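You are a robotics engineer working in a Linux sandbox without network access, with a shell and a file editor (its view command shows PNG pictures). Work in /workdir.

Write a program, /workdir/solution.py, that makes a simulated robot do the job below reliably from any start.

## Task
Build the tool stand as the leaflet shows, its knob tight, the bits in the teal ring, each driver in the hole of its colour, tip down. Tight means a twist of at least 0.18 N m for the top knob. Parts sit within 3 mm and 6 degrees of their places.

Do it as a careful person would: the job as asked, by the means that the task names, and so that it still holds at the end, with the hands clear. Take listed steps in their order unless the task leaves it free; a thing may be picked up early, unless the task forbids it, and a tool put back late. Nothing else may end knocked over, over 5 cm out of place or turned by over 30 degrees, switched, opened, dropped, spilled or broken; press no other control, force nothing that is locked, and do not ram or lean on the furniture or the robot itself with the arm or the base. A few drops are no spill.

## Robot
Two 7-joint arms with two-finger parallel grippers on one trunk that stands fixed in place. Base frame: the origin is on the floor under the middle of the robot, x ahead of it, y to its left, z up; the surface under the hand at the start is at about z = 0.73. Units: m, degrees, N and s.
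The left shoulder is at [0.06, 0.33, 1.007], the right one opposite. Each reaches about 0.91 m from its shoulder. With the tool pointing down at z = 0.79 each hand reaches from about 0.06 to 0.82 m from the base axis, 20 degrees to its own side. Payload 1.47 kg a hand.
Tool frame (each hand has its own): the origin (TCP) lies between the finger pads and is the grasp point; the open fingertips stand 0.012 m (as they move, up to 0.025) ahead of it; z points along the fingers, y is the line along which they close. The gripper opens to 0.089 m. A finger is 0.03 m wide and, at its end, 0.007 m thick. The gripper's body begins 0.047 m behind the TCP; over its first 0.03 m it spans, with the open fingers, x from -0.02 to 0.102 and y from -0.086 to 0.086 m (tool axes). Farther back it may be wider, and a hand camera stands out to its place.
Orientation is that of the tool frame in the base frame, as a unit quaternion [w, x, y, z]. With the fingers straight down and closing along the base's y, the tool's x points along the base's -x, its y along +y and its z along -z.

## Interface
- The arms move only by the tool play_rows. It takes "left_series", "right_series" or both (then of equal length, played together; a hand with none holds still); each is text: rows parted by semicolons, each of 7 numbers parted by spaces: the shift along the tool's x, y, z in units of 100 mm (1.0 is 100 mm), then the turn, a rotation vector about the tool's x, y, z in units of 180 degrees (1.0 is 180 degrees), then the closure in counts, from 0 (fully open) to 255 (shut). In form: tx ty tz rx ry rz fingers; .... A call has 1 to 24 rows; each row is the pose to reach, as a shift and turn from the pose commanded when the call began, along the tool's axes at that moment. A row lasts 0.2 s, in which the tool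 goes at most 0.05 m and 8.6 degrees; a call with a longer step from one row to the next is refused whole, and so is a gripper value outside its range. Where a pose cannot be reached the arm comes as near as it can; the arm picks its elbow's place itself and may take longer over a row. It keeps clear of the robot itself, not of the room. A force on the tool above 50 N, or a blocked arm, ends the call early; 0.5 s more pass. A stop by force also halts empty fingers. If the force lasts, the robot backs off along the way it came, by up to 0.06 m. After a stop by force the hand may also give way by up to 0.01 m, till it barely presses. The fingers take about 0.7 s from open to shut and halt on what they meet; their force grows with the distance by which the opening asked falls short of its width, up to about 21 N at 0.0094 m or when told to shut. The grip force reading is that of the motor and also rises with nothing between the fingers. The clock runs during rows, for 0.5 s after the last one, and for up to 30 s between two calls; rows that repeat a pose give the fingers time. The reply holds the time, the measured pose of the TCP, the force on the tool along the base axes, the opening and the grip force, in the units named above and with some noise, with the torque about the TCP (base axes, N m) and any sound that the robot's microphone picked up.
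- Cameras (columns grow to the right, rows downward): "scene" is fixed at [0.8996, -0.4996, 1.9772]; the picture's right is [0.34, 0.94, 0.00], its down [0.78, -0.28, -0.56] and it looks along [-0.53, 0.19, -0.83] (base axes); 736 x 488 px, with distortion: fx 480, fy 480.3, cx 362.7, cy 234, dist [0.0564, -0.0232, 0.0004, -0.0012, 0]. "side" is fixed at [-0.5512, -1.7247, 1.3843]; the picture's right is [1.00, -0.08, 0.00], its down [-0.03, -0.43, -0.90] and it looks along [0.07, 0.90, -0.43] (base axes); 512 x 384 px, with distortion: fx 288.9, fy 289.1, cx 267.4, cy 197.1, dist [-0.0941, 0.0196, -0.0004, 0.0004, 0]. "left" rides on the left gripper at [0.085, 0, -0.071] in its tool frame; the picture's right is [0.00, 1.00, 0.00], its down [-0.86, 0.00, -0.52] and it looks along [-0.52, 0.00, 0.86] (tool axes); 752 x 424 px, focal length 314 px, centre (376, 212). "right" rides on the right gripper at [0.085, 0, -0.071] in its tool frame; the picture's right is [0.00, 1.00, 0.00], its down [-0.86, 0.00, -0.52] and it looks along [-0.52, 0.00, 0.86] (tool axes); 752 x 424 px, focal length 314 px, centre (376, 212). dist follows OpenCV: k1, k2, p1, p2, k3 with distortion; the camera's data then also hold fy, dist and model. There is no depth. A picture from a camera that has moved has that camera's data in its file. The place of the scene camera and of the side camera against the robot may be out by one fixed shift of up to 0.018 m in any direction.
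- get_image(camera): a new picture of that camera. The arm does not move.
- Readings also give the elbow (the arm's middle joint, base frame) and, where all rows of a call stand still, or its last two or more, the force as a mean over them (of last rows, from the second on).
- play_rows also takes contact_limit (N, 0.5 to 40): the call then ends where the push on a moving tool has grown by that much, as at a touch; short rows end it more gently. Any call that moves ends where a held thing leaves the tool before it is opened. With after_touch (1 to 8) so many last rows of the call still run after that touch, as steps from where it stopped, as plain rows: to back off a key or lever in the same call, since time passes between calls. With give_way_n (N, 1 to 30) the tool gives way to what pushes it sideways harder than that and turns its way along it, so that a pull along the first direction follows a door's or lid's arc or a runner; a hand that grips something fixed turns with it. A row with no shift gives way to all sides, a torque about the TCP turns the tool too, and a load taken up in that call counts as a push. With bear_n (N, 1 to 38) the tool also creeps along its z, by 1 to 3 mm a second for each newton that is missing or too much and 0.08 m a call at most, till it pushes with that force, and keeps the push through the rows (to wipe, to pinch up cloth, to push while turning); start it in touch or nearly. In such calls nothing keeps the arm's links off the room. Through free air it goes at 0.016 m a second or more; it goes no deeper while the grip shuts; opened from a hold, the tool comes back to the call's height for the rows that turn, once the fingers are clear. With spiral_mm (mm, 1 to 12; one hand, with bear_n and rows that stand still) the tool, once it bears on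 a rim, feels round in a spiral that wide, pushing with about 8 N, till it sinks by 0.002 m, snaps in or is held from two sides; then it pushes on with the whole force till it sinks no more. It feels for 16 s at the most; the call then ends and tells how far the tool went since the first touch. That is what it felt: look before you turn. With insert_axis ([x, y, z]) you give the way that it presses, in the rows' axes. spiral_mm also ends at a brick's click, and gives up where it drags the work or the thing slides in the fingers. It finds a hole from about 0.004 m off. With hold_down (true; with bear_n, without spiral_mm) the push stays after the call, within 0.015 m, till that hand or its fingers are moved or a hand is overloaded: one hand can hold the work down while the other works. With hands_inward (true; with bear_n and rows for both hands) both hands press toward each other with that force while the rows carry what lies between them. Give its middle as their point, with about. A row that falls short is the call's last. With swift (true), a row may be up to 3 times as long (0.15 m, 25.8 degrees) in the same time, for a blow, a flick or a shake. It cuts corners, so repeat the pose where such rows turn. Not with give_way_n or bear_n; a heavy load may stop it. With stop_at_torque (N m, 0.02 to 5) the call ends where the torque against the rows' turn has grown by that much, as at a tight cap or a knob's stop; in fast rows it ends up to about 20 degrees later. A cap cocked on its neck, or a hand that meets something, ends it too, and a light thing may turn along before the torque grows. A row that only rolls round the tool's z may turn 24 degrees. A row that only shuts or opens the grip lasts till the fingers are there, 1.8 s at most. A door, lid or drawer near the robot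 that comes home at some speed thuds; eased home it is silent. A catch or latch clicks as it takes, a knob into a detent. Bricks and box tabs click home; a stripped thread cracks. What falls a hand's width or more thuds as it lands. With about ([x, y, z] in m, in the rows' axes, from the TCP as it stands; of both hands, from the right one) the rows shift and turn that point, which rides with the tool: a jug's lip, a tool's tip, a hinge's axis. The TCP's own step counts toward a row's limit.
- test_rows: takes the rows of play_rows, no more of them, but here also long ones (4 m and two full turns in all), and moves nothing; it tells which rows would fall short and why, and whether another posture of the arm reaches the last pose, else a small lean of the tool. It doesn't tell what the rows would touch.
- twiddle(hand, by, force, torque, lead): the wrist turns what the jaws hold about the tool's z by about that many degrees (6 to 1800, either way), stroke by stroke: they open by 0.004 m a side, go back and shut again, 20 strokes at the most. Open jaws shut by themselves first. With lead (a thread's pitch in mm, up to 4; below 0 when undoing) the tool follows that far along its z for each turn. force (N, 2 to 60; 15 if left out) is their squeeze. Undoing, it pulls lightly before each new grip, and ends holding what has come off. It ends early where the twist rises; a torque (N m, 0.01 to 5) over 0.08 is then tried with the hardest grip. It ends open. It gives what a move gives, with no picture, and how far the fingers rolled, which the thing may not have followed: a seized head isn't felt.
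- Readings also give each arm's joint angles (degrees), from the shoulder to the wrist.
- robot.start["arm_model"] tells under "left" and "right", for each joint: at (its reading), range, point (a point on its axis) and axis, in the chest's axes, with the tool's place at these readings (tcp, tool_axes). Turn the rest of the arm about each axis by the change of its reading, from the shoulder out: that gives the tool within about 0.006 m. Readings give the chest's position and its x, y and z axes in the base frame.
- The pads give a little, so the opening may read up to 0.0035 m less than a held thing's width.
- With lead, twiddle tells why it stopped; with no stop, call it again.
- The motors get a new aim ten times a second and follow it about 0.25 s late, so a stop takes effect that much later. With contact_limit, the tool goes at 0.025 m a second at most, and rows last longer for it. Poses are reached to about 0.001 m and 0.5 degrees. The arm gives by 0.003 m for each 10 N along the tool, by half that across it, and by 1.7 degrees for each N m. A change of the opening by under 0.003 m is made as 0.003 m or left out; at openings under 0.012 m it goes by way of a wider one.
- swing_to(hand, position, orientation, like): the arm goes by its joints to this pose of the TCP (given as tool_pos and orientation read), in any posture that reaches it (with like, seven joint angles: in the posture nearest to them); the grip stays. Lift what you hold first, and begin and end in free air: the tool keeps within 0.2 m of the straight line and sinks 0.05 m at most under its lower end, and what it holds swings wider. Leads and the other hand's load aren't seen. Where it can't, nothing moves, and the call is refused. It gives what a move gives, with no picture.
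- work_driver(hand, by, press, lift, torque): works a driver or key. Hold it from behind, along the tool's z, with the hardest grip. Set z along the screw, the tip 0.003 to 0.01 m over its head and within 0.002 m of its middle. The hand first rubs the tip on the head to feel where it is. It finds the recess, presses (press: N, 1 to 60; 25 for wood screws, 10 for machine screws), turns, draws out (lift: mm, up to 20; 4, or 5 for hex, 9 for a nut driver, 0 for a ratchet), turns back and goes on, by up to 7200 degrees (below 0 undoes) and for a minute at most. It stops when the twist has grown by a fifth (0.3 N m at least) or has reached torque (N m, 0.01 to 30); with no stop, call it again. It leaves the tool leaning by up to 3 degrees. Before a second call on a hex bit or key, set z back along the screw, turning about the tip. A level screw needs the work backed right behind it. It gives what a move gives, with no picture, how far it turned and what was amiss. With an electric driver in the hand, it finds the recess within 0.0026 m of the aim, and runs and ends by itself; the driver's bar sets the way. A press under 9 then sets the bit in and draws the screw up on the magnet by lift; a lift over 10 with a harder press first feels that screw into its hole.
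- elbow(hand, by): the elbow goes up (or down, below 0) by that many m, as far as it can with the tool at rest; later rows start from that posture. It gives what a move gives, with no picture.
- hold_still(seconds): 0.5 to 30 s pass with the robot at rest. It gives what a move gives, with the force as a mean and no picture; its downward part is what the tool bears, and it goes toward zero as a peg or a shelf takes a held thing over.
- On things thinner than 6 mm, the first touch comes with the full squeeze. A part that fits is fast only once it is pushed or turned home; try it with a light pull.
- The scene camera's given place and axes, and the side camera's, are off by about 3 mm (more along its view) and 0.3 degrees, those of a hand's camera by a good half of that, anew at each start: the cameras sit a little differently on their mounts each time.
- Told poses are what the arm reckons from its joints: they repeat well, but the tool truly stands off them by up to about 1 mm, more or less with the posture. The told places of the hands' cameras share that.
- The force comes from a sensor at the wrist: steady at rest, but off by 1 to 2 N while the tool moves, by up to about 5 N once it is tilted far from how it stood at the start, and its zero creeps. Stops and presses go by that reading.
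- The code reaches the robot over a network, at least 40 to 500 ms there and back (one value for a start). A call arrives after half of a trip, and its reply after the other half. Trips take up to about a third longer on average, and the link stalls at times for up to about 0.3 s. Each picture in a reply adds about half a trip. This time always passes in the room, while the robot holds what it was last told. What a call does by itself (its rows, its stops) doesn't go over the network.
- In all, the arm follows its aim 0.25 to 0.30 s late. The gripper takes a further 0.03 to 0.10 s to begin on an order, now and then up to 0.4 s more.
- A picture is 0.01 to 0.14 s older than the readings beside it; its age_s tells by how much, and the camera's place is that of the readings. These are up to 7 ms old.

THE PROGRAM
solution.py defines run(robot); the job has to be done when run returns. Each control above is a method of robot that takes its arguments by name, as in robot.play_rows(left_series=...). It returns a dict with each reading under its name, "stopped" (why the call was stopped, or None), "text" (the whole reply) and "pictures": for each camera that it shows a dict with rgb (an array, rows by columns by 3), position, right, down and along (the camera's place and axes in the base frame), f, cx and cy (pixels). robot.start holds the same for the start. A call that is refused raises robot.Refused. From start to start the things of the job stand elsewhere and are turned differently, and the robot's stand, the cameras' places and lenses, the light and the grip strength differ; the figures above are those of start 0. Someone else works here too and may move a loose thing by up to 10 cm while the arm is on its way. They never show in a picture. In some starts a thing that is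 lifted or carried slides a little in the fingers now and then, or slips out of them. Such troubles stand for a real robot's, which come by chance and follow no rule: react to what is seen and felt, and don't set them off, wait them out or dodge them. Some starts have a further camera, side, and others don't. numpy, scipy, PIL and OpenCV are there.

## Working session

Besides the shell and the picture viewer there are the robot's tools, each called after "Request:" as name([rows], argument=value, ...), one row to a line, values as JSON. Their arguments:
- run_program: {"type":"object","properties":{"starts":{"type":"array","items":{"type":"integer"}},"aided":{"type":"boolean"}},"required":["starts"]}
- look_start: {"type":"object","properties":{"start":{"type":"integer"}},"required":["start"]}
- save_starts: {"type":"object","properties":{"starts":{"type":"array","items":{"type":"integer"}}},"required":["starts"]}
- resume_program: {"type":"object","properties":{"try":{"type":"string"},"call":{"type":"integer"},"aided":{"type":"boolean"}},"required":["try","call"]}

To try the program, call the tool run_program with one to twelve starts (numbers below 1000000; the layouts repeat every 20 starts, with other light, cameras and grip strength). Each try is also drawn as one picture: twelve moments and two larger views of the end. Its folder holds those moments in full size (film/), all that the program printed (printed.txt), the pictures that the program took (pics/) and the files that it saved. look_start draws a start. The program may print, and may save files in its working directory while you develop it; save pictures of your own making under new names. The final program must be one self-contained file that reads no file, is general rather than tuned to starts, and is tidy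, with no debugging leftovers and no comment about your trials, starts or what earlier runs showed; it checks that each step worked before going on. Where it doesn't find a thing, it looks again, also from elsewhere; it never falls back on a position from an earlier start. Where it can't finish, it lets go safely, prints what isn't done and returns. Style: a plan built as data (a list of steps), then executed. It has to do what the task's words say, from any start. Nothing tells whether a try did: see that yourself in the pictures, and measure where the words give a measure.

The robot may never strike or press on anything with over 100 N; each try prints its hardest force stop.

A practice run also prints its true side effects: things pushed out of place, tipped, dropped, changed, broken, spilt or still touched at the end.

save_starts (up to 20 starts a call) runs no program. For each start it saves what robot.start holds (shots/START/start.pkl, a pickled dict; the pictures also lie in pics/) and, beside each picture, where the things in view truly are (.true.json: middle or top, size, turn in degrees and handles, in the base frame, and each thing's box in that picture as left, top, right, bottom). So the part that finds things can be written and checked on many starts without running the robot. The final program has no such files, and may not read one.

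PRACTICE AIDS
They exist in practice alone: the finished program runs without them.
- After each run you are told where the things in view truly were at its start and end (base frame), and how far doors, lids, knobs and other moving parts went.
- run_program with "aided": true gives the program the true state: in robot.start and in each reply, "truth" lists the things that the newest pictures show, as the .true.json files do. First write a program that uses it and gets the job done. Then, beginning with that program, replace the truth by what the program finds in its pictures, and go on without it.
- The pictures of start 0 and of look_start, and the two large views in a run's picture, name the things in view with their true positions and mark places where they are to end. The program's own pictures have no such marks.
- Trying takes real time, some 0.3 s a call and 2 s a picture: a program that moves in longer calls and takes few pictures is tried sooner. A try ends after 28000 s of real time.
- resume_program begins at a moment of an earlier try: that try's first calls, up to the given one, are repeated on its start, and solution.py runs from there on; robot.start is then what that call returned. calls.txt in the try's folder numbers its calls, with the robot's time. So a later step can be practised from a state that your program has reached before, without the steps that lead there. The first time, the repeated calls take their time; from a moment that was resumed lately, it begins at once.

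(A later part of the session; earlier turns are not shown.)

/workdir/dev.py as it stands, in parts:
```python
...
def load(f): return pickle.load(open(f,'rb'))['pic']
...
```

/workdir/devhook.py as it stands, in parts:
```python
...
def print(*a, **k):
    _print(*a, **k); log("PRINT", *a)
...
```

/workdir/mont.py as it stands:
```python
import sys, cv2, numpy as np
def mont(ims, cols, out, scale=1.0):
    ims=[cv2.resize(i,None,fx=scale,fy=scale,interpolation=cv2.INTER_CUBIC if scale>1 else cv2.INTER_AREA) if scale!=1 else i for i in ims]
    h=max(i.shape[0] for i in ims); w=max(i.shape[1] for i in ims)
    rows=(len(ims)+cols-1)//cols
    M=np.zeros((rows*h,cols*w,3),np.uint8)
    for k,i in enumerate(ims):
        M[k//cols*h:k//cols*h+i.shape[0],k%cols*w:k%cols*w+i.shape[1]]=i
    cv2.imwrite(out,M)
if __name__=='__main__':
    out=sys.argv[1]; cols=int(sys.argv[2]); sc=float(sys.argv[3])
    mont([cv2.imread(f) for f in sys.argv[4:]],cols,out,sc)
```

```bash
cd /workdir && cat src/e_bench.py
```

```text
# ---------------------------------------------------------------- the bench and what is on it

LOOSE_PARTS = {"well disc": WELL_DISC, "colour disc": COLOUR_DISC, "teal ring": BIT_RING,
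               "spacer tube": SPACER, "knob": KNOB}


@dataclass(eq=False)
class Part(Body):
    """Its state is one of fixed, loose, racked, held, lost and placed."""
    name: str = ""
    kind: Kind = None
    state: str = "loose"
    slot: np.ndarray = None
    colour: str = None


def new_part(name, kind, state="loose", slot=None):
    return Part(kind.shape, None, name, kind, state, slot)


class Relief:
    """The height of everything on the bench; what stays above it can come and go straight up."""
    CELL, CORNER, SIZE = 2 * MM, np.array([0.0, -0.8]), (500, 800)

    def __init__(self, bodies, post, leaflet):
        x, y = (self.CORNER[k] + self.CELL * np.arange(self.SIZE[k]) for k in (0, 1))
        self.heights = np.full(self.SIZE, TABLE, np.float32)
        if post is not None:
            self.heights[:, np.abs(y - post[1]) > 0.40] += 0.035
            self.heights[:, np.abs(y - post[1]) > 0.52] += 0.07
        self.heights = np.maximum(self.heights, TABLE + np.clip(2 * (x - leaflet), 0, 0.3)[:, None]).astype(np.float32)
        for corners in (carry(body.pose, corners) for body in bodies for corners in body.shape.corners):
            outline = np.round((corners[:, 1::-1] - self.CORNER[::-1]) / self.CELL).astype(np.int32)
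            layer = np.zeros(self.SIZE, np.float32)
            cv2.fillConvexPoly(layer, cv2.convexHull(outline), float(corners[:, 2].max()))
            np.maximum(self.heights, layer, out=self.heights)
        self.widened = {}

    def shortfall(self, points, margin):
        """How far these points must rise to clear all that stands within a margin of them."""
        cells = round(margin / self.CELL)
        if cells not in self.widened:
            disc = cv2.getStructuringElement(cv2.MORPH_ELLIPSE, (2 * cells + 1,) * 2)
            self.widened[cells] = cv2.dilate(self.heights, disc)
        index = np.clip(np.round((points[:, :2] - self.CORNER) / self.CELL).astype(int), 0, np.array(self.SIZE) - 1)
        return float(np.max(self.widened[cells][index[:, 0], index[:, 1]] - points[:, 2]))

    def crowding(self, points):
        """0 with room all round, more where it is tight, infinite where the points would touch."""
        if self.shortfall(points, 0) > -1 * MM:
            return np.inf
        return sum(cost for margin, cost in ((2 * MM, 12), (4 * MM, 3), (6 * MM, 2), (12 * MM, 1.5), (24 * MM, 0.5))
                   if self.shortfall(points, margin) > -1 * MM)


def within_a_row(a, b):
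    step = step_between(a, b)
    return np.linalg.norm(step[:3]) < 0.036 and np.degrees(np.linalg.norm(step[3:])) < 8.1


def surface_points(shape):
    corners = np.concatenate(shape.corners)
    return np.r_[corners, corners * (0.7, 0.7, 1), corners * (0.35, 0.35, 1)]


def route(arm, start, end, wound, relief, points):
    """Poses from start to end: straight up, over whatever is or may come in the way, straight down."""
    def clear_height(pose):
        placed = carry(pose, points)
        return pose[2, 3] + max(0, relief.shortfall(placed, 12 * MM) + 0.012, TABLE + 0.04 - placed[:, 2].min())

    way = [start] + between(start, end, arm.sweep(start, end, wound), stride=0.01, twist=4)
    needed = np.array([clear_height(pose) for pose in way])
    needed = np.maximum(needed, np.maximum(np.r_[needed[1:], 0], np.r_[0, needed[:-1]]))
    heights = np.minimum(np.maximum.accumulate(needed), np.maximum.accumulate(needed[::-1])[::-1])
    for order in (slice(None), slice(None, None, -1)):
        slope = 0.02 * np.arange(len(way))
        heights[order] = np.maximum.accumulate(heights[order] + slope) - slope
    way = [raised(pose, height - pose[2, 3]) for pose, height in zip(way, heights)]
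    poses = [start]
    for pose, following in zip(way, way[1:] + [None]):
        if len(poses) == 1 or following is None or not within_a_row(poses[-1], following):
            poses += between(poses[-1], pose)
    return poses[1:] + between(poses[-1], end)


class Bench:
    def __init__(self, robot):
        self.robot = robot
        self.arms = [Arm(robot, side) for side in ("left", "right")]
        self.base, self.rack = new_part("base", BASE, "fixed"), new_part("rack", RACK, "fixed")
        parts = [new_part(name, kind) for name, kind in LOOSE_PARTS.items()]
        for word, kind, places in (("bit", BIT, RACK_BITS), ("driver", DRIVER, RACK_DRIVERS)):
            parts += [new_part(f"{word} {k + 1}", kind, "racked", shift(*np.array([*place, RACK_FLOOR]) * MM))
                      for k, place in enumerate(places)]
        self.parts = {part.name: part for part in parts}
        self.base_seen_by, self.hole_colours = {}, None

    @property
    def post(self):
        return None if self.base.pose is None else self.base.pose[:3, 3]

    def bodies(self, *left_out):
        return [body for body in (self.base, self.rack, *self.parts.values())
                if body.pose is not None and body.state not in ("held", "lost") and body not in left_out]

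    def loads(self):
        return [Body(arm.load.shape, arm.pose @ arm.hold) for arm in self.arms if arm.load is not None]

    def set_rack(self, pose):
        self.rack.pose = pose
        for part in self.parts.values():
            if part.state == "racked":
                part.pose = pose @ part.slot

    def relief(self, *left_out):
        """The leaflet leans back from behind the post, and from behind whatever lies there."""
        if self.post is None:
            return Relief([], None, 0.55)
        backs = [part.pose[0, 3] + part.kind.radius * MM for part in left_out if part.pose is not None]
        return Relief(self.bodies(*left_out), self.post, max([self.post[0] + 0.11, *backs]))

    # ------------------------------------------------------------ moving about

    def make_way(self, arm):
        for other in self.arms:
            if other is not arm and not self.resting(other):
                self.rest(other)

    def travel(self, arm, end, opening=None, near=()):
        """Goes to a pose; near names the parts that the hand may come close to."""
        self.make_way(arm)
        self.fly(arm, end, opening, near)

    def fly(self, arm, end, opening=None, near=()):
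        points = hand_points(arm.opening)
        if arm.load is not None:
            points = np.r_[points, carry(arm.hold, surface_points(arm.load.shape))]
        if opening is not None:
            points = np.r_[points, hand_points(opening)]
        poses = route(arm, arm.pose, end, arm.wound, self.relief(*near), points)
        if opening is not None:
            arm.set_opening(opening)
        stop = arm.follow(poses)
        if stop:
            raise Mishap(f"the {arm.side} arm stopped on its way: {stop}")

    def resting(self, arm):
        return np.linalg.norm(arm.pose[:3, 3] - arm.rest_pose[:3, 3]) < 0.02

    def rest(self, arm):
        try:
            self.fly(arm, arm.rest_pose)
        except Mishap:
            arm.move(raised(arm.pose, max(0, 1.0 - arm.pose[2, 3])))
        if arm.askew > 15 or not self.resting(arm):
            arm.swing(arm.rest_pose)

    # ------------------------------------------------------------ finding things

    def look(self, arm):
        return arm.look().balance((0.5, 0.0) if self.post is None else self.post)

    def refit(self, part, picture, doubt):
        found = fit(part.shape, part.pose, [picture], doubt, self.bodies(part) + self.loads())
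        log("refit", part.name, (step_between(part.pose, found.pose) * SC).round(2), round(found.support, 2), found.points)
        return found

    def spot(self, part, pictures, places):
        """Looks for an upright part at these places; keeps its pose if it is clearly there."""
        kind, others, best = part.kind, self.bodies(part), (0.62, None)
        for picture in pictures:
            for pose in search(kind, [np.eye(4)], places, picture):
                pose = fit(kind.shape, pose, [picture], (4, 4, 0.3, 0.1, 0.1, 3), reaches=(3, 1.5), turning=False).pose
                if self.overlaps(part, pose):
                    continue
                if kind.keyed:
                    pose = best_turn(kind.shape, pose, [picture], others)
                found = fit(kind.shape, pose, [picture], (4, 4, 0.5, 0.1, 0.1, 4), others, reaches=(3, 2, 1, 1))
                tint = colour_match(np.median(picture.colours(carry(found.pose, kind.shape.spots)), 0), kind.colour)
                merit = found.support * (0.5 + 0.5 * tint) * min(1, found.points / 50)
                if merit > best[0]:
                    best = merit, found.pose
        log("spot", part.name, round(best[0], 2), None if best[1] is None else (best[1][:3, 3] / MM, round(yaw_of(best[1]))))
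        if best[1] is not None:
            part.pose = best[1]
        return best[1] is not None

    def overlaps(self, part, pose):
        return any(np.linalg.norm(other.pose[:2, 3] - pose[:2, 3]) < 0.8 * (other.kind.radius + part.kind.radius) * MM
                   for other in self.bodies(part, self.rack) if other.kind not in (BIT, DRIVER))

    def views_of(self, place, height, arms, swings=(25, 75, 130)):
        """Pictures of a place from this height above it, taken from one side after another."""
        for arm, swing in itertools.product(arms, swings):
            heading = arm.bearing(shift(*place) @ DOWN) + arm.sense * swing
            pose = tool_at(place + [*polar(-0.3 * height + 0.025, heading), height], heading, 0)
            if arm.strain(pose) < np.inf:
                self.travel(arm, pose, FULL_OPENING)
                yield self.look(arm)

    def nearest_arms(self, place):
        return sorted(self.arms, key=lambda arm: np.linalg.norm(arm.shoulder - place) + 0.15 * self.resting(arm))

    def overviews(self):
        """Pictures of the whole mat, the most useful first."""
        left, right = self.arms
        for arm, x, y, z, heading, tilt in [
                (left, -0.10, 0.13, 1.00, 5, 15), (right, -0.10, -0.19, 1.00, -5, 15),
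                (right, 0.0, -0.33, 0.98, -25, 5), (left, -0.03, 0.06, 0.98, -10, 5),
                (left, -0.02, 0.28, 0.97, 30, 10), (left, -0.17, 0.2, 0.97, 20, 20),
                (right, -0.17, -0.08, 0.97, 0, 20), (right, -0.05, -0.10, 0.99, -40, 0)]:
            pose = tool_at((self.post[0] + x, self.post[1] + y, z), heading, tilt)
            if arm.winding(pose, 0) < 12:
                pose = tool_at(pose[:3, 3], arm.bearing(pose) + 20 * arm.sense, tilt)
            if arm.strain(pose) < np.inf:
                self.travel(arm, pose, FULL_OPENING)
                yield self.look(arm)

    def find_loose(self, wanted):
        """Looks from one place after another until all these parts are found."""
        places = grid(self.post, (-0.25, 0.2), (-0.40, 0.40), 3 * MM)
        for picture in self.overviews():
            for part in wanted:
                if part.pose is None:
                    self.spot(part, [picture], places)
            if all(part.pose is not None for part in wanted):
                return

    def find_again(self, part):
        """Looks round the place where a loose part was, then all over the bench."""
        before, part.pose = part.pose, None
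        if before is not None:
            place = np.r_[before[:2, 3], TABLE]
            for picture in self.views_of(place, 0.21, self.nearest_arms(place)[:1], (25, 75)):
                if self.spot(part, [picture], grid(place, (-0.13, 0.13), (-0.13, 0.13), 2.5 * MM)):
                    break
        if part.pose is None:
            self.find_loose([part])
        if part.pose is None:
            raise Mishap(f"the {part.name} is nowhere to be seen")
        part.state = "loose"

    def find_fixtures(self):
        shots = {arm: [self.robot.start["pictures"][arm.side]] for arm in self.arms}
        places = grid((0, 0), (0.25, 0.75), (-0.45, 0.35), 3 * MM)
        for arm in self.arms:
            arm.set_opening(FULL_OPENING)
            arm.move(raised(arm.pose, max(0, 1.04 - arm.pose[2, 3])))
            arm.swing(tool_at((0.36, 0.3 * arm.sense, 1.05), 15 * arm.sense))
        for x, y, tilt in ((0.38, 0.2, 12), (0.30, 0.15, 15), (0.46, 0.15, 5)):
            pictures = []
            for arm in self.arms:
                arm.move(tool_at((x, y * arm.sense, 1.03), 0, tilt))
                shots[arm].append(arm.shoot())
                arm.mount = measure_mount(shots[arm])
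                pictures.append(Picture(shots[arm][-1], arm.mount, arm.opening).balance((0.5, 0.0)))
            for fixture in (self.base, self.rack):
                if fixture.pose is None:
                    self.spot(fixture, pictures, places)
            if self.base.pose is not None and self.rack.pose is not None:
                return self.set_rack(self.rack.pose)
        raise Mishap("the base or the rack was not found")

    def measure_base(self, arm):
        """Finds the base's pose from close by, in this arm's own reckoning."""
        pictures = list(self.views_of(self.post, 0.165, [arm], (15, 70)))
        found = fit(BASE.shape, self.base.pose, pictures, (3, 3, 1, 0.05, 0.05, 2), self.bodies(self.base))
        log("base", arm.side, found.pose[:3, 3] / MM, round(yaw_of(found.pose), 2), round(found.support, 2))
        if found.support < 0.5:
            raise Mishap("the base is not clearly seen")
        self.base.pose = self.base_seen_by[arm] = found.pose

    def read_colours(self, spots, pictures, hosts):
        """Names eight colours, each from its own spots, which lie on these hosts."""
        samples = [[] for _ in spots]
        for picture in pictures:
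            for found, place, host in zip(samples, spots, hosts):
                points = place(picture)
                points = points[picture.shows(points, self.bodies())]
                found += list(picture.colours(points)) if len(points) else []
            if all(len(found) >= 12 for found in samples):
                colours = [np.median(found, 0) for found in samples]
                log("colours", list(zip(name_colours(colours), np.round(colours, 2).tolist())))
                return name_colours(colours)
        raise Mishap("not all colours can be seen")
```

```bash
cd /workdir && cat src/f_skills.py; cat devhook.py build.py dev.py lg.sh
```

```text
# ---------------------------------------------------------------- choosing a grasp

@dataclass(frozen=True)
class Seat:
    """Where a part belongs: a place (mm) on a host, and how far above it the part begins to go in."""
    host: str
    place: tuple
    depth: float


@dataclass
class Transfer:
    arm: Arm
    grip: tuple
    pick_turn: float
    place_turn: float

    def resembles(self, other):
        apart = wrapped(np.array([self.pick_turn - other.pick_turn, self.place_turn - other.place_turn]))
        return self.arm is other.arm and self.grip[0] == other.grip[0] and np.abs(apart).max() < 25


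def grasp(kind, about, grip):
    """The tool's pose on a part, in the part's frame."""
    tilt, offset = grip
    height = (kind.reach + 16 * abs(np.sin(np.radians(tilt)))) * MM
    return tool_at((0, 0, height), about, tilt) @ shift(-offset * MM, 0, -fingertip(kind.width * MM))


def gape(kind):
    """The opening with which the fingers come down on a part."""
    return (kind.width + (8 if kind in (BIT, DRIVER) else 18)) * MM


def let_go_width(kind):
    return (kind.width + 8) * MM


def choose_transfer(bench, part, goal, depth):
    """The easiest way to take a part and bring it to a goal, or None."""
    kind, relief = part.kind, bench.relief(part)
    shut = hand_points(kind.width * MM)
    wide, narrow = np.r_[shut, hand_points(gape(kind))], np.r_[shut, hand_points(let_go_width(kind))]
    turns = np.arange(0, 360, 10)
    options = []
    for grip in kind.grips:
        grasps = [grasp(kind, about, grip) for about in turns]
        picks, places = [part.pose @ g for g in grasps], [goal @ g for g in grasps]
        at_pick = np.array([relief.crowding(carry(pose, wide)) for pose in picks])
        at_place = np.array([relief.crowding(carry(pose, narrow)) for pose in places])
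        for arm in bench.arms:
            taking = at_pick + [arm.strain(pose) + arm.strain(raised(pose, 0.06)) for pose in picks]
            placing = at_place + [arm.strain(pose) + arm.strain(raised(pose, depth * MM + 0.02)) for pose in places]
            extra = abs(grip[0]) / 10 + abs(grip[1]) / 10 + 0.5 * bench.resting(arm)
            pairs = [(k, k) for k in range(len(turns))] if kind.keyed else \
                itertools.product(np.argsort(taking)[:9], np.argsort(placing)[:9])
            options += [(taking[i] + placing[j] + extra, Transfer(arm, grip, turns[i], turns[j])) for i, j in pairs]
    options = sorted((option for option in options if option[0] < np.inf), key=lambda option: option[0])
    tried = []
    for cost, transfer in options:
        arm = transfer.arm
        if len(tried) > 15 or any(transfer.resembles(other) for other in tried):
            continue
        tried.append(transfer)
        bench.make_way(arm)
        if arm.askew > 50:
            bench.rest(arm)
        pick = part.pose @ grasp(kind, transfer.pick_turn, transfer.grip)
        place = goal @ grasp(kind, transfer.place_turn, transfer.grip)
        over = raised(place, depth * MM + 0.012)
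        loaded = np.r_[narrow, carry(inverse(pick) @ part.pose, surface_points(kind.shape))]
        poses = route(arm, arm.pose, pick, arm.wound, relief, wide)
        poses += route(arm, pick, over, arm.winding(pick), relief, loaded) + between(over, place)
        log("option", round(cost, 1), arm.side, transfer.grip, transfer.pick_turn, transfer.place_turn)
        if arm.can_follow(poses):
            return transfer
    return None


# ---------------------------------------------------------------- handling parts

def seat_pose(bench, seat, arm=None):
    host = bench.base_seen_by.get(arm, bench.base.pose) if seat.host == "base" else bench.parts[seat.host].pose
    return host @ shift(*np.array(seat.place) * MM)


def still_holds(arm):
    return arm.opening > 0.6 * arm.load.kind.width * MM


def pick(bench, part, transfer):
    arm, kind = transfer.arm, part.kind
    on_part = grasp(kind, transfer.pick_turn, transfer.grip)
    clear = (kind.height - kind.reach) * MM
    bench.travel(arm, raised(part.pose @ on_part, clear + (0.012 if part.state == "racked" else 0.03)), gape(kind), [part])
    picture = bench.look(arm)
    if part.state == "racked":
        bench.set_rack(bench.refit(bench.rack, picture, (2, 2, 0.5, 0.05, 0.05, 0.3)).pose)
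    else:
        found = bench.refit(part, picture, (3, 3, 0.5, 0.1, 0.1, 2 if kind.keyed else 0.01))
        if found.support < 0.55:
            part.state = "lost"
            raise Mishap(f"the {part.name} is not where it was")
        part.pose = found.pose
    target = part.pose @ on_part
    if arm.move(raised(target, clear + 5 * MM), target, stride=4 * MM, contact_limit=6):
        part.state = "lost"
        raise Mishap(f"the fingers met something on their way to the {part.name}")
    arm.grip(0)
    log("gripped", arm.opening, arm.force)
    if abs(arm.opening - kind.width * MM) > min(3.5, 0.25 * kind.width) * MM:
        part.state = "lost"
        arm.grip(gape(kind))
        raise Mishap(f"the fingers missed the {part.name}")
    part.state, arm.load = "held", part
    arm.hold = inverse(on_part) if kind.keyed else inverse(grasp(kind, 0, transfer.grip))
    arm.hold[:3, 3] = (inverse(arm.pose) @ part.pose)[:3, 3] * (1, 0, 1)
    arm.place_turn = 0 if kind.keyed else transfer.place_turn
    arm.move(raised(arm.pose, 0.056 if kind is DRIVER else 0.02), stride=0.01)
    check_hold(bench, arm, bench.look(arm))


def check_hold(bench, arm, picture):
    part = arm.load
    if not still_holds(arm):
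        raise Mishap(f"the {part.name} slipped out of the fingers")
    doubt = (2, 2, 2, 2, 2, 2) if part.kind.keyed else (2, 0.2, 1, 0.3, 2, 0.01)
    found = fit(part.shape, picture.tool @ arm.hold, [picture], doubt)
    log("hold", part.name, (step_between(picture.tool @ arm.hold, found.pose) * SC).round(2), round(found.support, 2), found.points)
    if part.kind is not BIT:
        arm.hold = inverse(picture.tool) @ found.pose


def seated_pose(bench, arm, seat):
    """The tool's pose with the part that it holds in its seat."""
    return seat_pose(bench, seat, arm) @ turn(Z, arm.place_turn) @ inverse(arm.hold)


def bring(bench, arm, seat):
    """Carries the held part to just above its seat and looks at both."""
    bench.travel(arm, raised(seated_pose(bench, arm, seat), seat.depth * MM + 0.012))
    picture = bench.look(arm)
    check_hold(bench, arm, picture)
    if seat.host != "base":
        host = bench.parts[seat.host]
        host.pose = bench.refit(host, picture, (1.5, 1.5, 1, 0.1, 0.1, 2)).pose


def lower(arm, seated, depth):
    """Lowers the held part until it bears; returns how far (mm) it stays above its seat."""
    poses = between(arm.pose, raised(seated, (depth + 3) * MM), stride=3 * MM)
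    poses += between(poses[-1], raised(seated, 3 * MM), stride=(1.5 if depth < 20 else 3) * MM)
    poses += between(poses[-1], raised(seated, -4 * MM), stride=1 * MM)
    stop = arm.follow(poses, contact_limit=5)
    log("lower", bool(stop), (arm.pose[:3, 3] - seated[:3, 3]) / MM, arm.force, arm.torque)
    return (arm.pose[2, 3] - seated[2, 3]) / MM


def feel_in(arm, seated):
    """Feels round for the opening with the held part; returns how far (mm) it stays above its seat."""
    down = -arm.pose[2, :3]
    arm.follow([arm.pose] * 2, bear_n=8, spiral_mm=4, insert_axis=down.tolist())
    log("spiral", (arm.pose[:3, 3] - seated[:3, 3]) / MM, arm.force, arm.torque)
    return (arm.pose[2, 3] - seated[2, 3]) / MM


def let_go(bench, arm, state):
    part = arm.load
    part.pose, part.state, arm.load = arm.pose @ arm.hold, state, None
    arm.grip(let_go_width(part.kind))
    arm.move(raised(arm.pose, (part.kind.height - part.kind.reach) * MM + 0.025), stride=0.01)


def take(bench, part, seat):
    """Gets the part into a hand, unless it is in one; returns that arm."""
    for arm in bench.arms:
        if arm.load is part:
            return arm
    if part.state == "lost" and part.slot is not None:
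        part.state = "racked"
        bench.set_rack(bench.rack.pose)
    if part.pose is None or part.state == "lost":
        bench.find_again(part)
    transfer = choose_transfer(bench, part, seat_pose(bench, seat), seat.depth)
    if transfer is None:
        raise Mishap(f"no grasp for the {part.name}")
    pick(bench, part, transfer)
    return transfer.arm


def check_placed(bench, arm, part, seat):
    part.pose = seat_pose(bench, seat, arm)
    found = bench.refit(part, bench.look(arm), (1, 1, 2, 0.1, 0.1, 2) if part.kind.keyed else (1, 1, 2, 2, 2, 0.01))
    if part.kind.keyed:
        part.pose = found.pose


def insert(bench, part, seat):
    arm = take(bench, part, seat)
    bring(bench, arm, seat)
    seated = seated_pose(bench, arm, seat)
    gap = lower(arm, seated, seat.depth)
    if gap > 2.5 and still_holds(arm):
        bench.look(arm)
        gap = feel_in(arm, seated)
        if gap > 2.5:
            gap = lower_on(arm, seated)
    if gap > 2.5 or not still_holds(arm):
        bench.look(arm)
        arm.move(raised(arm.pose, (seat.depth - gap + 8) * MM), stride=5 * MM)
        raise Mishap(f"the {part.name} did not go home")
    let_go(bench, arm, "placed")
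    check_placed(bench, arm, part, seat)


def lower_on(arm, seated):
    drop = arm.pose[2, 3] - seated[2, 3] + 4 * MM
    arm.move(raised(arm.pose, -drop), stride=1.5 * MM, contact_limit=5)
    log("lower on", (arm.pose[:3, 3] - seated[:3, 3]) / MM, arm.force, arm.torque)
    return (arm.pose[2, 3] - seated[2, 3]) / MM


# ---------------------------------------------------------------- the steps

def survey(bench, step):
    if bench.base.pose is None or bench.rack.pose is None:
        bench.find_fixtures()
    bench.find_loose([bench.parts[name] for name in LOOSE_PARTS])
    for arm in bench.nearest_arms(bench.post):
        bench.measure_base(arm)


def fit_part(bench, step):
    insert(bench, bench.parts[step.part], step.seat)


def screw_on(bench, step):
    part = bench.parts[step.part]
    arm = take(bench, part, step.seat)
    bring(bench, arm, step.seat)
    seated = seated_pose(bench, arm, step.seat)
    lower(arm, seated, step.seat.depth)
    for _ in range(5):
        reply = arm.read(bench.robot.twiddle(hand=arm.side, by=1800, force=15, torque=KNOB_TORQUE, lead=1.0))
        log("TW", (arm.pose[:3, 3] - seated[:3, 3]) / MM, arm.torque)
        if "torque asked" in (reply["stopped"] or ""):
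            break
    let_go(bench, arm, "placed")
    check_placed(bench, arm, part, step.seat)


def read_hole_colours(bench, step):
    disc = bench.parts["colour disc"]
    rings = [carry(disc.pose, np.c_[polar(8.1, np.arange(0, 360, 15)) + hole, np.full(24, 6)] * MM) for hole in DRIVER_HOLES]
    place = disc.pose[:3, 3]
    bench.hole_colours = bench.read_colours([lambda picture, ring=ring: ring for ring in rings],
                                            bench.views_of(place, 0.12, bench.nearest_arms(place)), [disc] * 8)


def read_driver_colours(bench, step):
    drivers = [part for part in bench.parts.values() if part.kind is DRIVER]

    def handle(driver, picture):
        axis = carry(driver.pose, np.outer(np.arange(62, 108, 2), Z) * MM)
        return axis + 4.6 * MM * unit((picture.eye - axis) * (1, 1, 0))

    def pictures():
        place = np.mean([driver.pose[:3, 3] for driver in drivers], 0) + 0.08 * Z
        for picture in bench.views_of(place - 0.05 * X, 0.12, bench.nearest_arms(place), (15, 50, 100)):
            bench.set_rack(bench.refit(bench.rack, picture, (2, 2, 0.5, 0.05, 0.05, 0.3)).pose)
            yield picture

    names = bench.read_colours([lambda picture, driver=driver: handle(driver, picture) for driver in drivers], pictures(), drivers)
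    for driver, name in zip(drivers, names):
        driver.colour = name


def fit_driver(bench, step):
    colour = bench.hole_colours[step.part]
    insert(bench, next(part for part in bench.parts.values() if part.colour == colour), step.seat)


# ---------------------------------------------------------------- the plan

KNOB_TORQUE = 0.26
TRIES = 5


@dataclass(frozen=True)
class Step:
    text: str
    action: callable
    part: object = None
    seat: Seat = None


def on_post(height):
    return Seat("base", (0, 0, BASE_TOP + height), STUD_TOP - BASE_TOP - height)


PLAN = [
    Step("find the parts", survey),
    Step("put the well disc on the post", fit_part, "well disc", on_post(0)),
    Step("put the spacer tube on the post", fit_part, "spacer tube", on_post(28)),
    Step("put the colour disc on the post", fit_part, "colour disc", on_post(58)),
    Step("read the colours of the holes", read_hole_colours),
    Step("put the teal ring on the post", fit_part, "teal ring", on_post(80)),
    Step("screw the knob tight", screw_on, "knob", Seat("teal ring", (0, 0, 22), 8)),
    *[Step(f"put bit {6 - k} in the teal ring", fit_part, f"bit {6 - k}", Seat("teal ring", (*BIT_HOLES[hole], 4), 6))
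      for k, hole in enumerate((1, 0, 2, 5, 3, 4))],
    Step("read the colours of the drivers", read_driver_colours),
    *[Step(f"put the matching driver in hole {hole + 1}", fit_driver, hole, Seat("colour disc", (*DRIVER_HOLES[hole], -53.6), 60))
      for hole in (1, 2, 0, 3, 7, 4, 6, 5)],
]


def recover(bench):
    for arm in bench.arms:
        if arm.load is not None and not still_holds(arm):
            part, arm.load = arm.load, None
            part.pose, part.state = arm.pose @ arm.hold, "lost"
            bench.look(arm)
            arm.move(raised(arm.pose, 0.04))
            arm.grip(0.05)
            bench.look(arm)


def attempt(bench, step):
    log("==", step.text)
    log(dump(bench))
    for _ in range(TRIES):
        try:
            step.action(bench, step)
            return True
        except Mishap as mishap:
            print(f"{step.text}: {mishap}")
            recover(bench)
    return False


def run(robot):
    bench = Bench(robot)
    for step in PLAN:
        if not attempt(bench, step):
            print("not done:", step.text)
            break
    for arm in bench.arms:
        bench.rest(arm)


# ================= development hook
import pickle as _pk, time as _time, traceback as _tb
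SC = np.array([1e3] * 3 + [57.3] * 3)
np.set_printoptions(suppress=True, precision=2, linewidth=200)
_f = open("log.txt", "w")
def log(*a):
    if a != (None,): _print(*a, file=_f, flush=True)
_NAMES = {"teal ring": "bit ring", "knob": "top knob"}
class _Rec:
    def __init__(s, r):
        s.r, s.start, s.Refused, s.n, s.last, s.move = r, r.start, r.Refused, globals().get("OFFSET", 0), r.start, globals().get("OFFSET", 0)
    def __getattr__(s, name):
        def call(**kw):
            s.n += 1
            try: rep = getattr(s.r, name)(**kw)
            except s.Refused as e:
                log(f"   #{s.n} REFUSED {name} {str(e)[:200]}"); raise
            if name == "get_image":
                c = kw["camera"]
                p = dict(rep["pictures"][c]); p["rgb"] = cv2.imencode(".png", p["rgb"])[1]
                a = _B[0].arms[c == "right"]
                _pk.dump({"pic": p, "opening": s.last.get(c + "_opening"), "mount": a.mount, "side": c,
                          "truth": rep.get("truth"), "world": {b.name: (b.pose, b.state) for b in [_B[0].base, _B[0].rack, *_B[0].parts.values()]},
                          "hold": a.hold, "load": a.load and a.load.name}, open(f"p{s.n:03d}.pkl", "wb"))
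                extra = ""
                if a.load is not None and rep.get("truth"):
                    T = a.pose @ a.hold; mid = carry(T, (0, 0, a.load.kind.height / 2 * MM))
                    word = _NAMES.get(a.load.name, {"bit": "spare bit", "dri": "driver"}.get(a.load.name[:3], a.load.name))
                    ts = [t for t in rep["truth"] if word in t["name"]]
                    if ts:
                        t = min(ts, key=lambda t: np.linalg.norm(t["centre"] - mid)); d = (t["centre"] - mid) @ a.pose[:3, :3] / MM
                        extra = f"TRUE-held(tool) {d.round(1)} tilt {t['tilt']} mine {lean_of(T):.0f} dyaw {wrapped(t['yaw'] + 90 - yaw_of(T)):.0f}"
                log(f"   #{s.n} pic {c}", extra)
            elif name != "test_rows":
                s.last, s.move = rep, s.n
                h = kw.get("hand") or ("left" if "left_series" in kw else "right")
                extra = [l for l in rep["text"].split("\n") if not l.startswith(("time", "left_", "right_", "chest", "stopped")) and "joints allow" not in l]
                rows = kw.get(h + "_series", "").count(";") + 1
                stop = (rep["stopped"] or "").replace("the force on the tool changed by as much as was asked", "CONTACT").split("; the commanded")[0]
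                log(f"   #{s.n} t{rep['time']:.0f} {name[:4]}{rows} {h[0]} {rep[h+'_tool_pos']} o{rep[h+'_opening']} F{rep[h+'_wrist_force']} J{[round(j) for j in rep[h+'_joint angles']]}", stop, *extra)
            else:
                if "fall short" in rep["text"]: log(f"   #{s.n} test", rep["text"][:200])
            return rep
        return call
_B = []
def dump(bench):
    d = {"arms": [({k: v for k, v in vars(a).items() if k in ("mount", "closure", "bias", "hold", "place_turn")}, a.load and a.load.name, bench.base_seen_by.get(a)) for a in bench.arms],
         "more": {b.name: {k: v for k, v in vars(b).items() if k not in ("shape", "kind")} for b in [bench.base, bench.rack, *bench.parts.values()]},
         "holes": bench.hole_colours}
    _pk.dump(d, open(f"s{bench.robot.move:03d}.pkl", "wb")); log(f"   state s{bench.robot.move:03d}")
def restore(bench, f):
    d = _pk.load(open("/workdir/runs/" + f, "rb"))
    for n, v in d["more"].items():
        vars(getattr(bench, n) if n in ("base", "rack") else bench.parts[n]).update(v)
    for a, (v, load, seen) in zip(bench.arms, d["arms"]):
        vars(a).update(v); a.load = load and bench.parts[load]
        if seen is not None: bench.base_seen_by[a] = seen
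        a.read(bench.robot.start)
    bench.hole_colours = d["holes"]
_init = Bench.__init__
def _init2(s, r):
    _init(s, r); _B.append(s)
    if globals().get("STATE"): restore(s, STATE)
Bench.__init__ = _init2
_run = run
_print = print
def print(*a, **k):
    _print(*a, **k); log("PRINT", *a)
def run(robot):
    t = _time.time(); c = _time.process_time()
    try:
        _run(_Rec(robot))
    except Exception:
        log(_tb.format_exc()); _print(_tb.format_exc()[-600:])
    log("real", round(_time.time() - t), "cpu", round(_time.process_time() - c))
import glob,sys,re
s=''.join(open(f).read() for f in sorted(glob.glob('/workdir/src/[a-z]_*.py')))
if 'final' in sys.argv:
    s=''.join(l for l in s.splitlines(True) if not l.strip().startswith('log('))
else:
    s+=open('/workdir/devhook.py').read()
    for a in sys.argv[1:]: s+='\n'+open(a).read()
open('/workdir/solution.py','w').write(s); compile(s,'solution.py','exec')
import glob, cv2, numpy as np, pickle
from mont import mont
exec(''.join(open(f).read() for f in sorted(glob.glob('src/[a-z]_*.py'))))
def load(f): return pickle.load(open(f,'rb'))['pic']
def draw(pic,items,k=3,pad=15,gain=1.5,box=None):
    im=(255*(np.clip(pic.rgb[...,::-1],0,255)/255)**(1/gain)).astype(np.uint8)
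    U=[pic.trace(pic.edges_of(s,p),p)[0] for s,p in items]; U=np.concatenate(U) if U else np.zeros((0,2))
    if box is None:
        lo=np.maximum(U.min(0)-pad,0).astype(int); hi=(U.max(0)+pad).astype(int)
    else: lo,hi=np.array(box[:2]),np.array(box[2:])
    im=cv2.resize(im[lo[1]:hi[1],lo[0]:hi[0]],None,fx=k,fy=k,interpolation=cv2.INTER_CUBIC)
    for u in U: cv2.circle(im,tuple((((u-lo+0.5)*k-0.5)*16).astype(int).tolist()),14,(0,0,255),-1,cv2.LINE_AA,4)
    return im[::-1,::-1].copy()
np.set_printoptions(suppress=True, precision=2, linewidth=200)
SC=np.array([1e3]*3+[57.3]*3)
def log(*a): print(*a)
def rp(run,n,start='*'):
    d=pickle.load(open(glob.glob(f'runs/{run:03d}_start{start}/p{n:03d}.pkl')[0],'rb'))
    pic=Picture(dict(d['pic'],rgb=cv2.imdecode(d['pic']['rgb'],1)),d['mount'],d['opening'])
    b=d['world']['base'][0]
    pic.balance((0.5,0) if b is None else b[:3,3])
    return pic,d
def full(pic,items=(),k=1,gain=1.3): return draw(pic,items,k=k,gain=gain,box=(0,0,752,424))
#!/bin/bash
# lg.sh RUN START from to : compact log
awk -v a="$2" -v b="$3" '$0~a{p=1} p{print} p&&b!=""&&$0~b{exit}' runs/$1/log.txt | sed 's/np.float64//g; s/ F\[/ F[/; s/stopped in //; s/(right hand)//; s/(left hand)//' | cut -c1-${W:-150}
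```

```bash
cd /workdir; ls runs; ls runs/012_start0 | head -30; cat runs/012_start0/printed.txt | head -40
```

```text
002_start3
003_start3
004_start3
005_start3
006_start0
007_start0
008_start0
009_start0
010_start0
011_start0
012_start0
012_start1
012_start2
012_start4
calls.txt
film
film.png
log.txt
p006.pkl
p008.pkl
p010.pkl
p012.pkl
p016.pkl
p020.pkl
p022.pkl
p024.pkl
p028.pkl
p030.pkl
p033.pkl
p037.pkl
p039.pkl
p044.pkl
p047.pkl
p051.pkl
p053.pkl
p058.pkl
p061.pkl
p065.pkl
p067.pkl
p072.pkl
p074.pkl
p078.pkl
p082.pkl
p084.pkl
put bit 5 in the teal ring: the right arm stopped on its way: stopped in row 11 (right hand): the held thing left the tool; the commanded pose is now the measured one
put bit 5 in the teal ring: the fingers missed the bit 5
put bit 5 in the teal ring: the fingers missed the bit 5
put bit 5 in the teal ring: the fingers missed the bit 5
put bit 5 in the teal ring: the fingers met something on their way to the bit 5
not done: put bit 5 in the teal ring
```

View /workdir/start0/pics/000_scene.png

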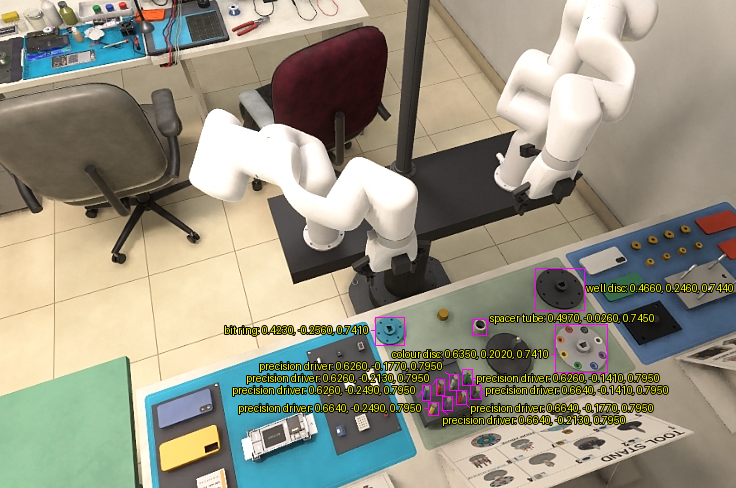

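```bash
cd /workdir && for s in 0 1 2 4; do echo "== start $s"; grep -n -B4 -A6 "left the tool" runs/012_start$s/log.txt | head -24 | sed 's/np.float64//g' | cut -c1-210; done; python3 - <<'E'
import json,glob
d=json.load(open('shots/0/pics/000_right.true.json')) if glob.glob('shots/0/pics/000_right.true.json') else None
print(json.dumps(d)[:1500])
E
```

```text
== start 0
198-gripped 0.0045 [-0.7  0.5  2.3]
199-   #125 t360 play3 r [0.5449, -0.1488, 0.7863] o0.0045 F[-0.1, 0.0, 0.2] J[2, 26, 19, 117, -13, 39, -81] 
200-   #126 pic right TRUE-held(tool) [0.7 0.8 0. ] tilt 0 mine 0 dyaw 70
201-hold bit 5 [ 0.81  0.11  0.18 -0.09  0.03  0.  ] 0.85 13
202:   #127 t363 play15 r [0.6091, -0.0289, 0.8946] o0.0 F[0.1, 0.0, 0.5] J[22, 34, 8, 82, -5, 64, -3] stopped in row 11 (right hand): the held thing left the tool heard: thud
203:PRINT put bit 5 in the teal ring: the right arm stopped on its way: stopped in row 11 (right hand): the held thing left the tool; the commanded pose is now the measured one
204-   #128 pic right 
205-   #129 t364 play2 r [0.6088, -0.0285, 0.9345] o0.0 F[-0.1, 0.1, 0.1] J[23, 33, 9, 77, -5, 70, -3] 
206-   #130 t366 play2 r [0.6089, -0.0284, 0.9347] o0.0496 F[0.0, 0.0, 0.3] J[23, 33, 9, 77, -5, 70, -3] 
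207-   #131 pic right 
208-option 5.4 right (0, -9) 290 190
209-   #133 t370 play13 r [0.5452, -0.1493, 0.796] o0.0128 F[0.2, 0.0, 0.4] J[3, 24, 18, 117, -11, 41, -82] 
== start 1
432-refit rack [-0.32  0.92  0.11  0.   -0.02 -0.07] 0.92 240
433-   #265 t649 play10 l [0.5636, -0.0762, 0.8589] o0.0201 F[-0.4, -0.1, 0.1] J[24, 43, 22, 76, -16, 65, -102] 
434-   #266 t650 play2 l [0.5636, -0.0762, 0.8588] o0.0115 F[-0.5, -0.1, 0.2] J[24, 43, 22, 76, -16, 65, -102] 
435-gripped 0.0115 [-0.5 -0.1  0.2]
436:   #267 t652 play6 l [0.5632, -0.076, 0.9015] o0.0 F[-0.7, -0.4, 0.2] J[24, 41, 23, 72, -15, 70, -103] stopped in row 5 (left hand): the held thing left the tool
437-   #268 pic left TRUE-held(tool) [ 2.3 -1.8 42.2] tilt 2 mine 0 dyaw -16
438-PRINT put the matching driver in hole 5: the driver 7 slipped out of the fingers
439-   #269 pic left 
440-   #270 t653 play2 l [0.5627, -0.0763, 0.9415] o0.0 F[-0.7, -0.2, -0.1] J[24, 40, 23, 68, -15, 76, -104] 
441-   #271 t654 play2 l [0.5628, -0.0762, 0.9416] o0.0496 F[-0.7, -0.2, 0.1] J[24, 40, 23, 68, -15, 76, -104] 
442-   #272 pic left 
== start 2
244-gripped 0.0039 [0.5 0.4 0.4]
245-   #154 t442 play3 r [0.495, -0.2491, 0.7868] o0.0039 F[0.5, 0.0, -0.1] J[-4, 13, 14, 135, -7, 32, -94] 
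246-   #155 pic right TRUE-held(tool) [ 0.6 -0.4 -0.7] tilt 0 mine 0 dyaw 70
247-hold bit 3 [0.67 0.01 0.13 0.   0.04 0.  ] 1.0 5
248:   #156 t444 play23 r [0.5152, -0.1984, 0.8377] o0.0 F[0.1, 0.5, 0.1] J[6, 12, 11, 126, -4, 43, -44] stopped in row 8 (right hand): the held thing left the tool
249:PRINT put bit 3 in the teal ring: the right arm stopped on its way: stopped in row 8 (right hand): the held thing left the tool; the commanded pose is now the measured one
250-   #157 pic right 
251-   #158 t445 play2 r [0.5152, -0.1985, 0.8768] o0.0 F[0.2, 0.0, -0.2] J[5, 7, 11, 124, -2, 49, -45] 
252-   #159 t447 play2 r [0.515, -0.1983, 0.8779] o0.0496 F[0.4, 0.3, 0.1] J[5, 7, 11, 124, -2, 49, -45] 
253-   #160 pic right 
254-option 5.6 right (0, -9) 290 130
255-   #162 t450 play9 r [0.495, -0.2486, 0.7955] o0.0129 F[0.4, 0.2, 0.0] J[-1, 12, 12, 134, -4, 34, -96] 
== start 4
208-gripped 0.0043 [-0.7 -0.2  0. ]
209-   #132 t393 play3 r [0.4965, -0.1991, 0.7878] o0.0043 F[0.0, 0.1, 0.1] J[2, 15, 15, 132, -7, 34, -88] 
210-   #133 pic right TRUE-held(tool) [ 1.2 -0.7  0.2] tilt 0 mine 0 dyaw 70
211-hold bit 5 [ 0.8   0.03  0.12 -0.03  0.12  0.  ] 1.0 13
212:   #134 t396 play15 r [0.5555, -0.0881, 0.8846] o0.0 F[0.2, -0.1, 0.0] J[18, 20, 9, 104, -4, 56, -11] stopped in row 11 (right hand): the held thing left the tool
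213:PRINT put bit 5 in the teal ring: the right arm stopped on its way: stopped in row 11 (right hand): the held thing left the tool; the commanded pose is now the measured one
214-   #135 pic right 
215-   #136 t398 play2 r [0.5552, -0.0884, 0.9249] o0.0 F[-0.1, 0.0, 0.1] J[18, 18, 10, 101, -3, 61, -12] 
216-   #137 t399 play2 r [0.5553, -0.0884, 0.9248] o0.0502 F[-0.1, 0.0, 0.1] J[18, 18, 9, 101, -3, 61, -12] 
217-   #138 pic right 
218-option 5.1 right (0, -9) 290 190
219-   #140 t403 play12 r [0.4954, -0.1988, 0.7971] o0.0129 F[0.0, 0.1, 0.4] J[4, 14, 13, 132, -6, 35, -89] 
{"time_s": 0.0, "things": [{"name": "well disc", "centre": [0.466, 0.246, 0.744], "size": [0.128, 0.128, 0.028], "yaw": -86.0, "tilt": 0, "foot_top_z": [0.73, 0.758], "box": [720, 118, 752, 192]}, {"name": "spacer tube", "centre": [0.497, -0.026, 0.745], "size": [0.032, 0.032, 0.03], "yaw": 8.0, "tilt": 0, "foot_top_z": [0.73, 0.76], "box": [544, 157, 581, 189]}, {"name": "colour disc", "centre": [0.635, 0.202, 0.741], "size": [0.128, 0.128, 0.022], "yaw": -88.0, "tilt": 0, "foot_top_z": [0.73, 0.752], "box": [632, 215, 727, 283]}, {"name": "bit ring", "centre": [0.423, -0.256, 0.741], "size": [0.078, 0.078, 0.022], "yaw": -2.0, "tilt": 0, "foot_top_z": [0.73, 0.752], "box": [350, 76, 417, 145]}, {"name": "precision driver", "centre": [0.664, -0.177, 0.795], "size": [0.012, 0.012, 0.122], "yaw": -90.0, "tilt": 1, "foot_top_z": [0.734, 0.856], "box": [433, 284, 451, 333]}, {"name": "precision driver", "centre": [0.626, -0.213, 0.795], "size": [0.012, 0.012, 0.122], "yaw": -90.0, "tilt": 1, "foot_top_z": [0.734, 0.856], "box": [410, 265, 425, 312]}, {"name": "precision driver", "centre": [0.664, -0.249, 0.795], "size": [0.012, 0.012, 0.122], "yaw": -90.0, "tilt": 1, "foot_top_z": [0.734, 0.856], "box":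 [384, 286, 394, 334]}, {"name": "precision driver", "centre": [0.626, -0.141, 0.795], "size": [0.012, 0.012, 0.122], "yaw": -90.0, "tilt": 1, "foot_top_z": [0.734, 0.856], "box": [461, 265, 485, 312]}, {"name": "precision driver", "centre": [0.626, -0.249, 0.795], "size": [0.012,
```

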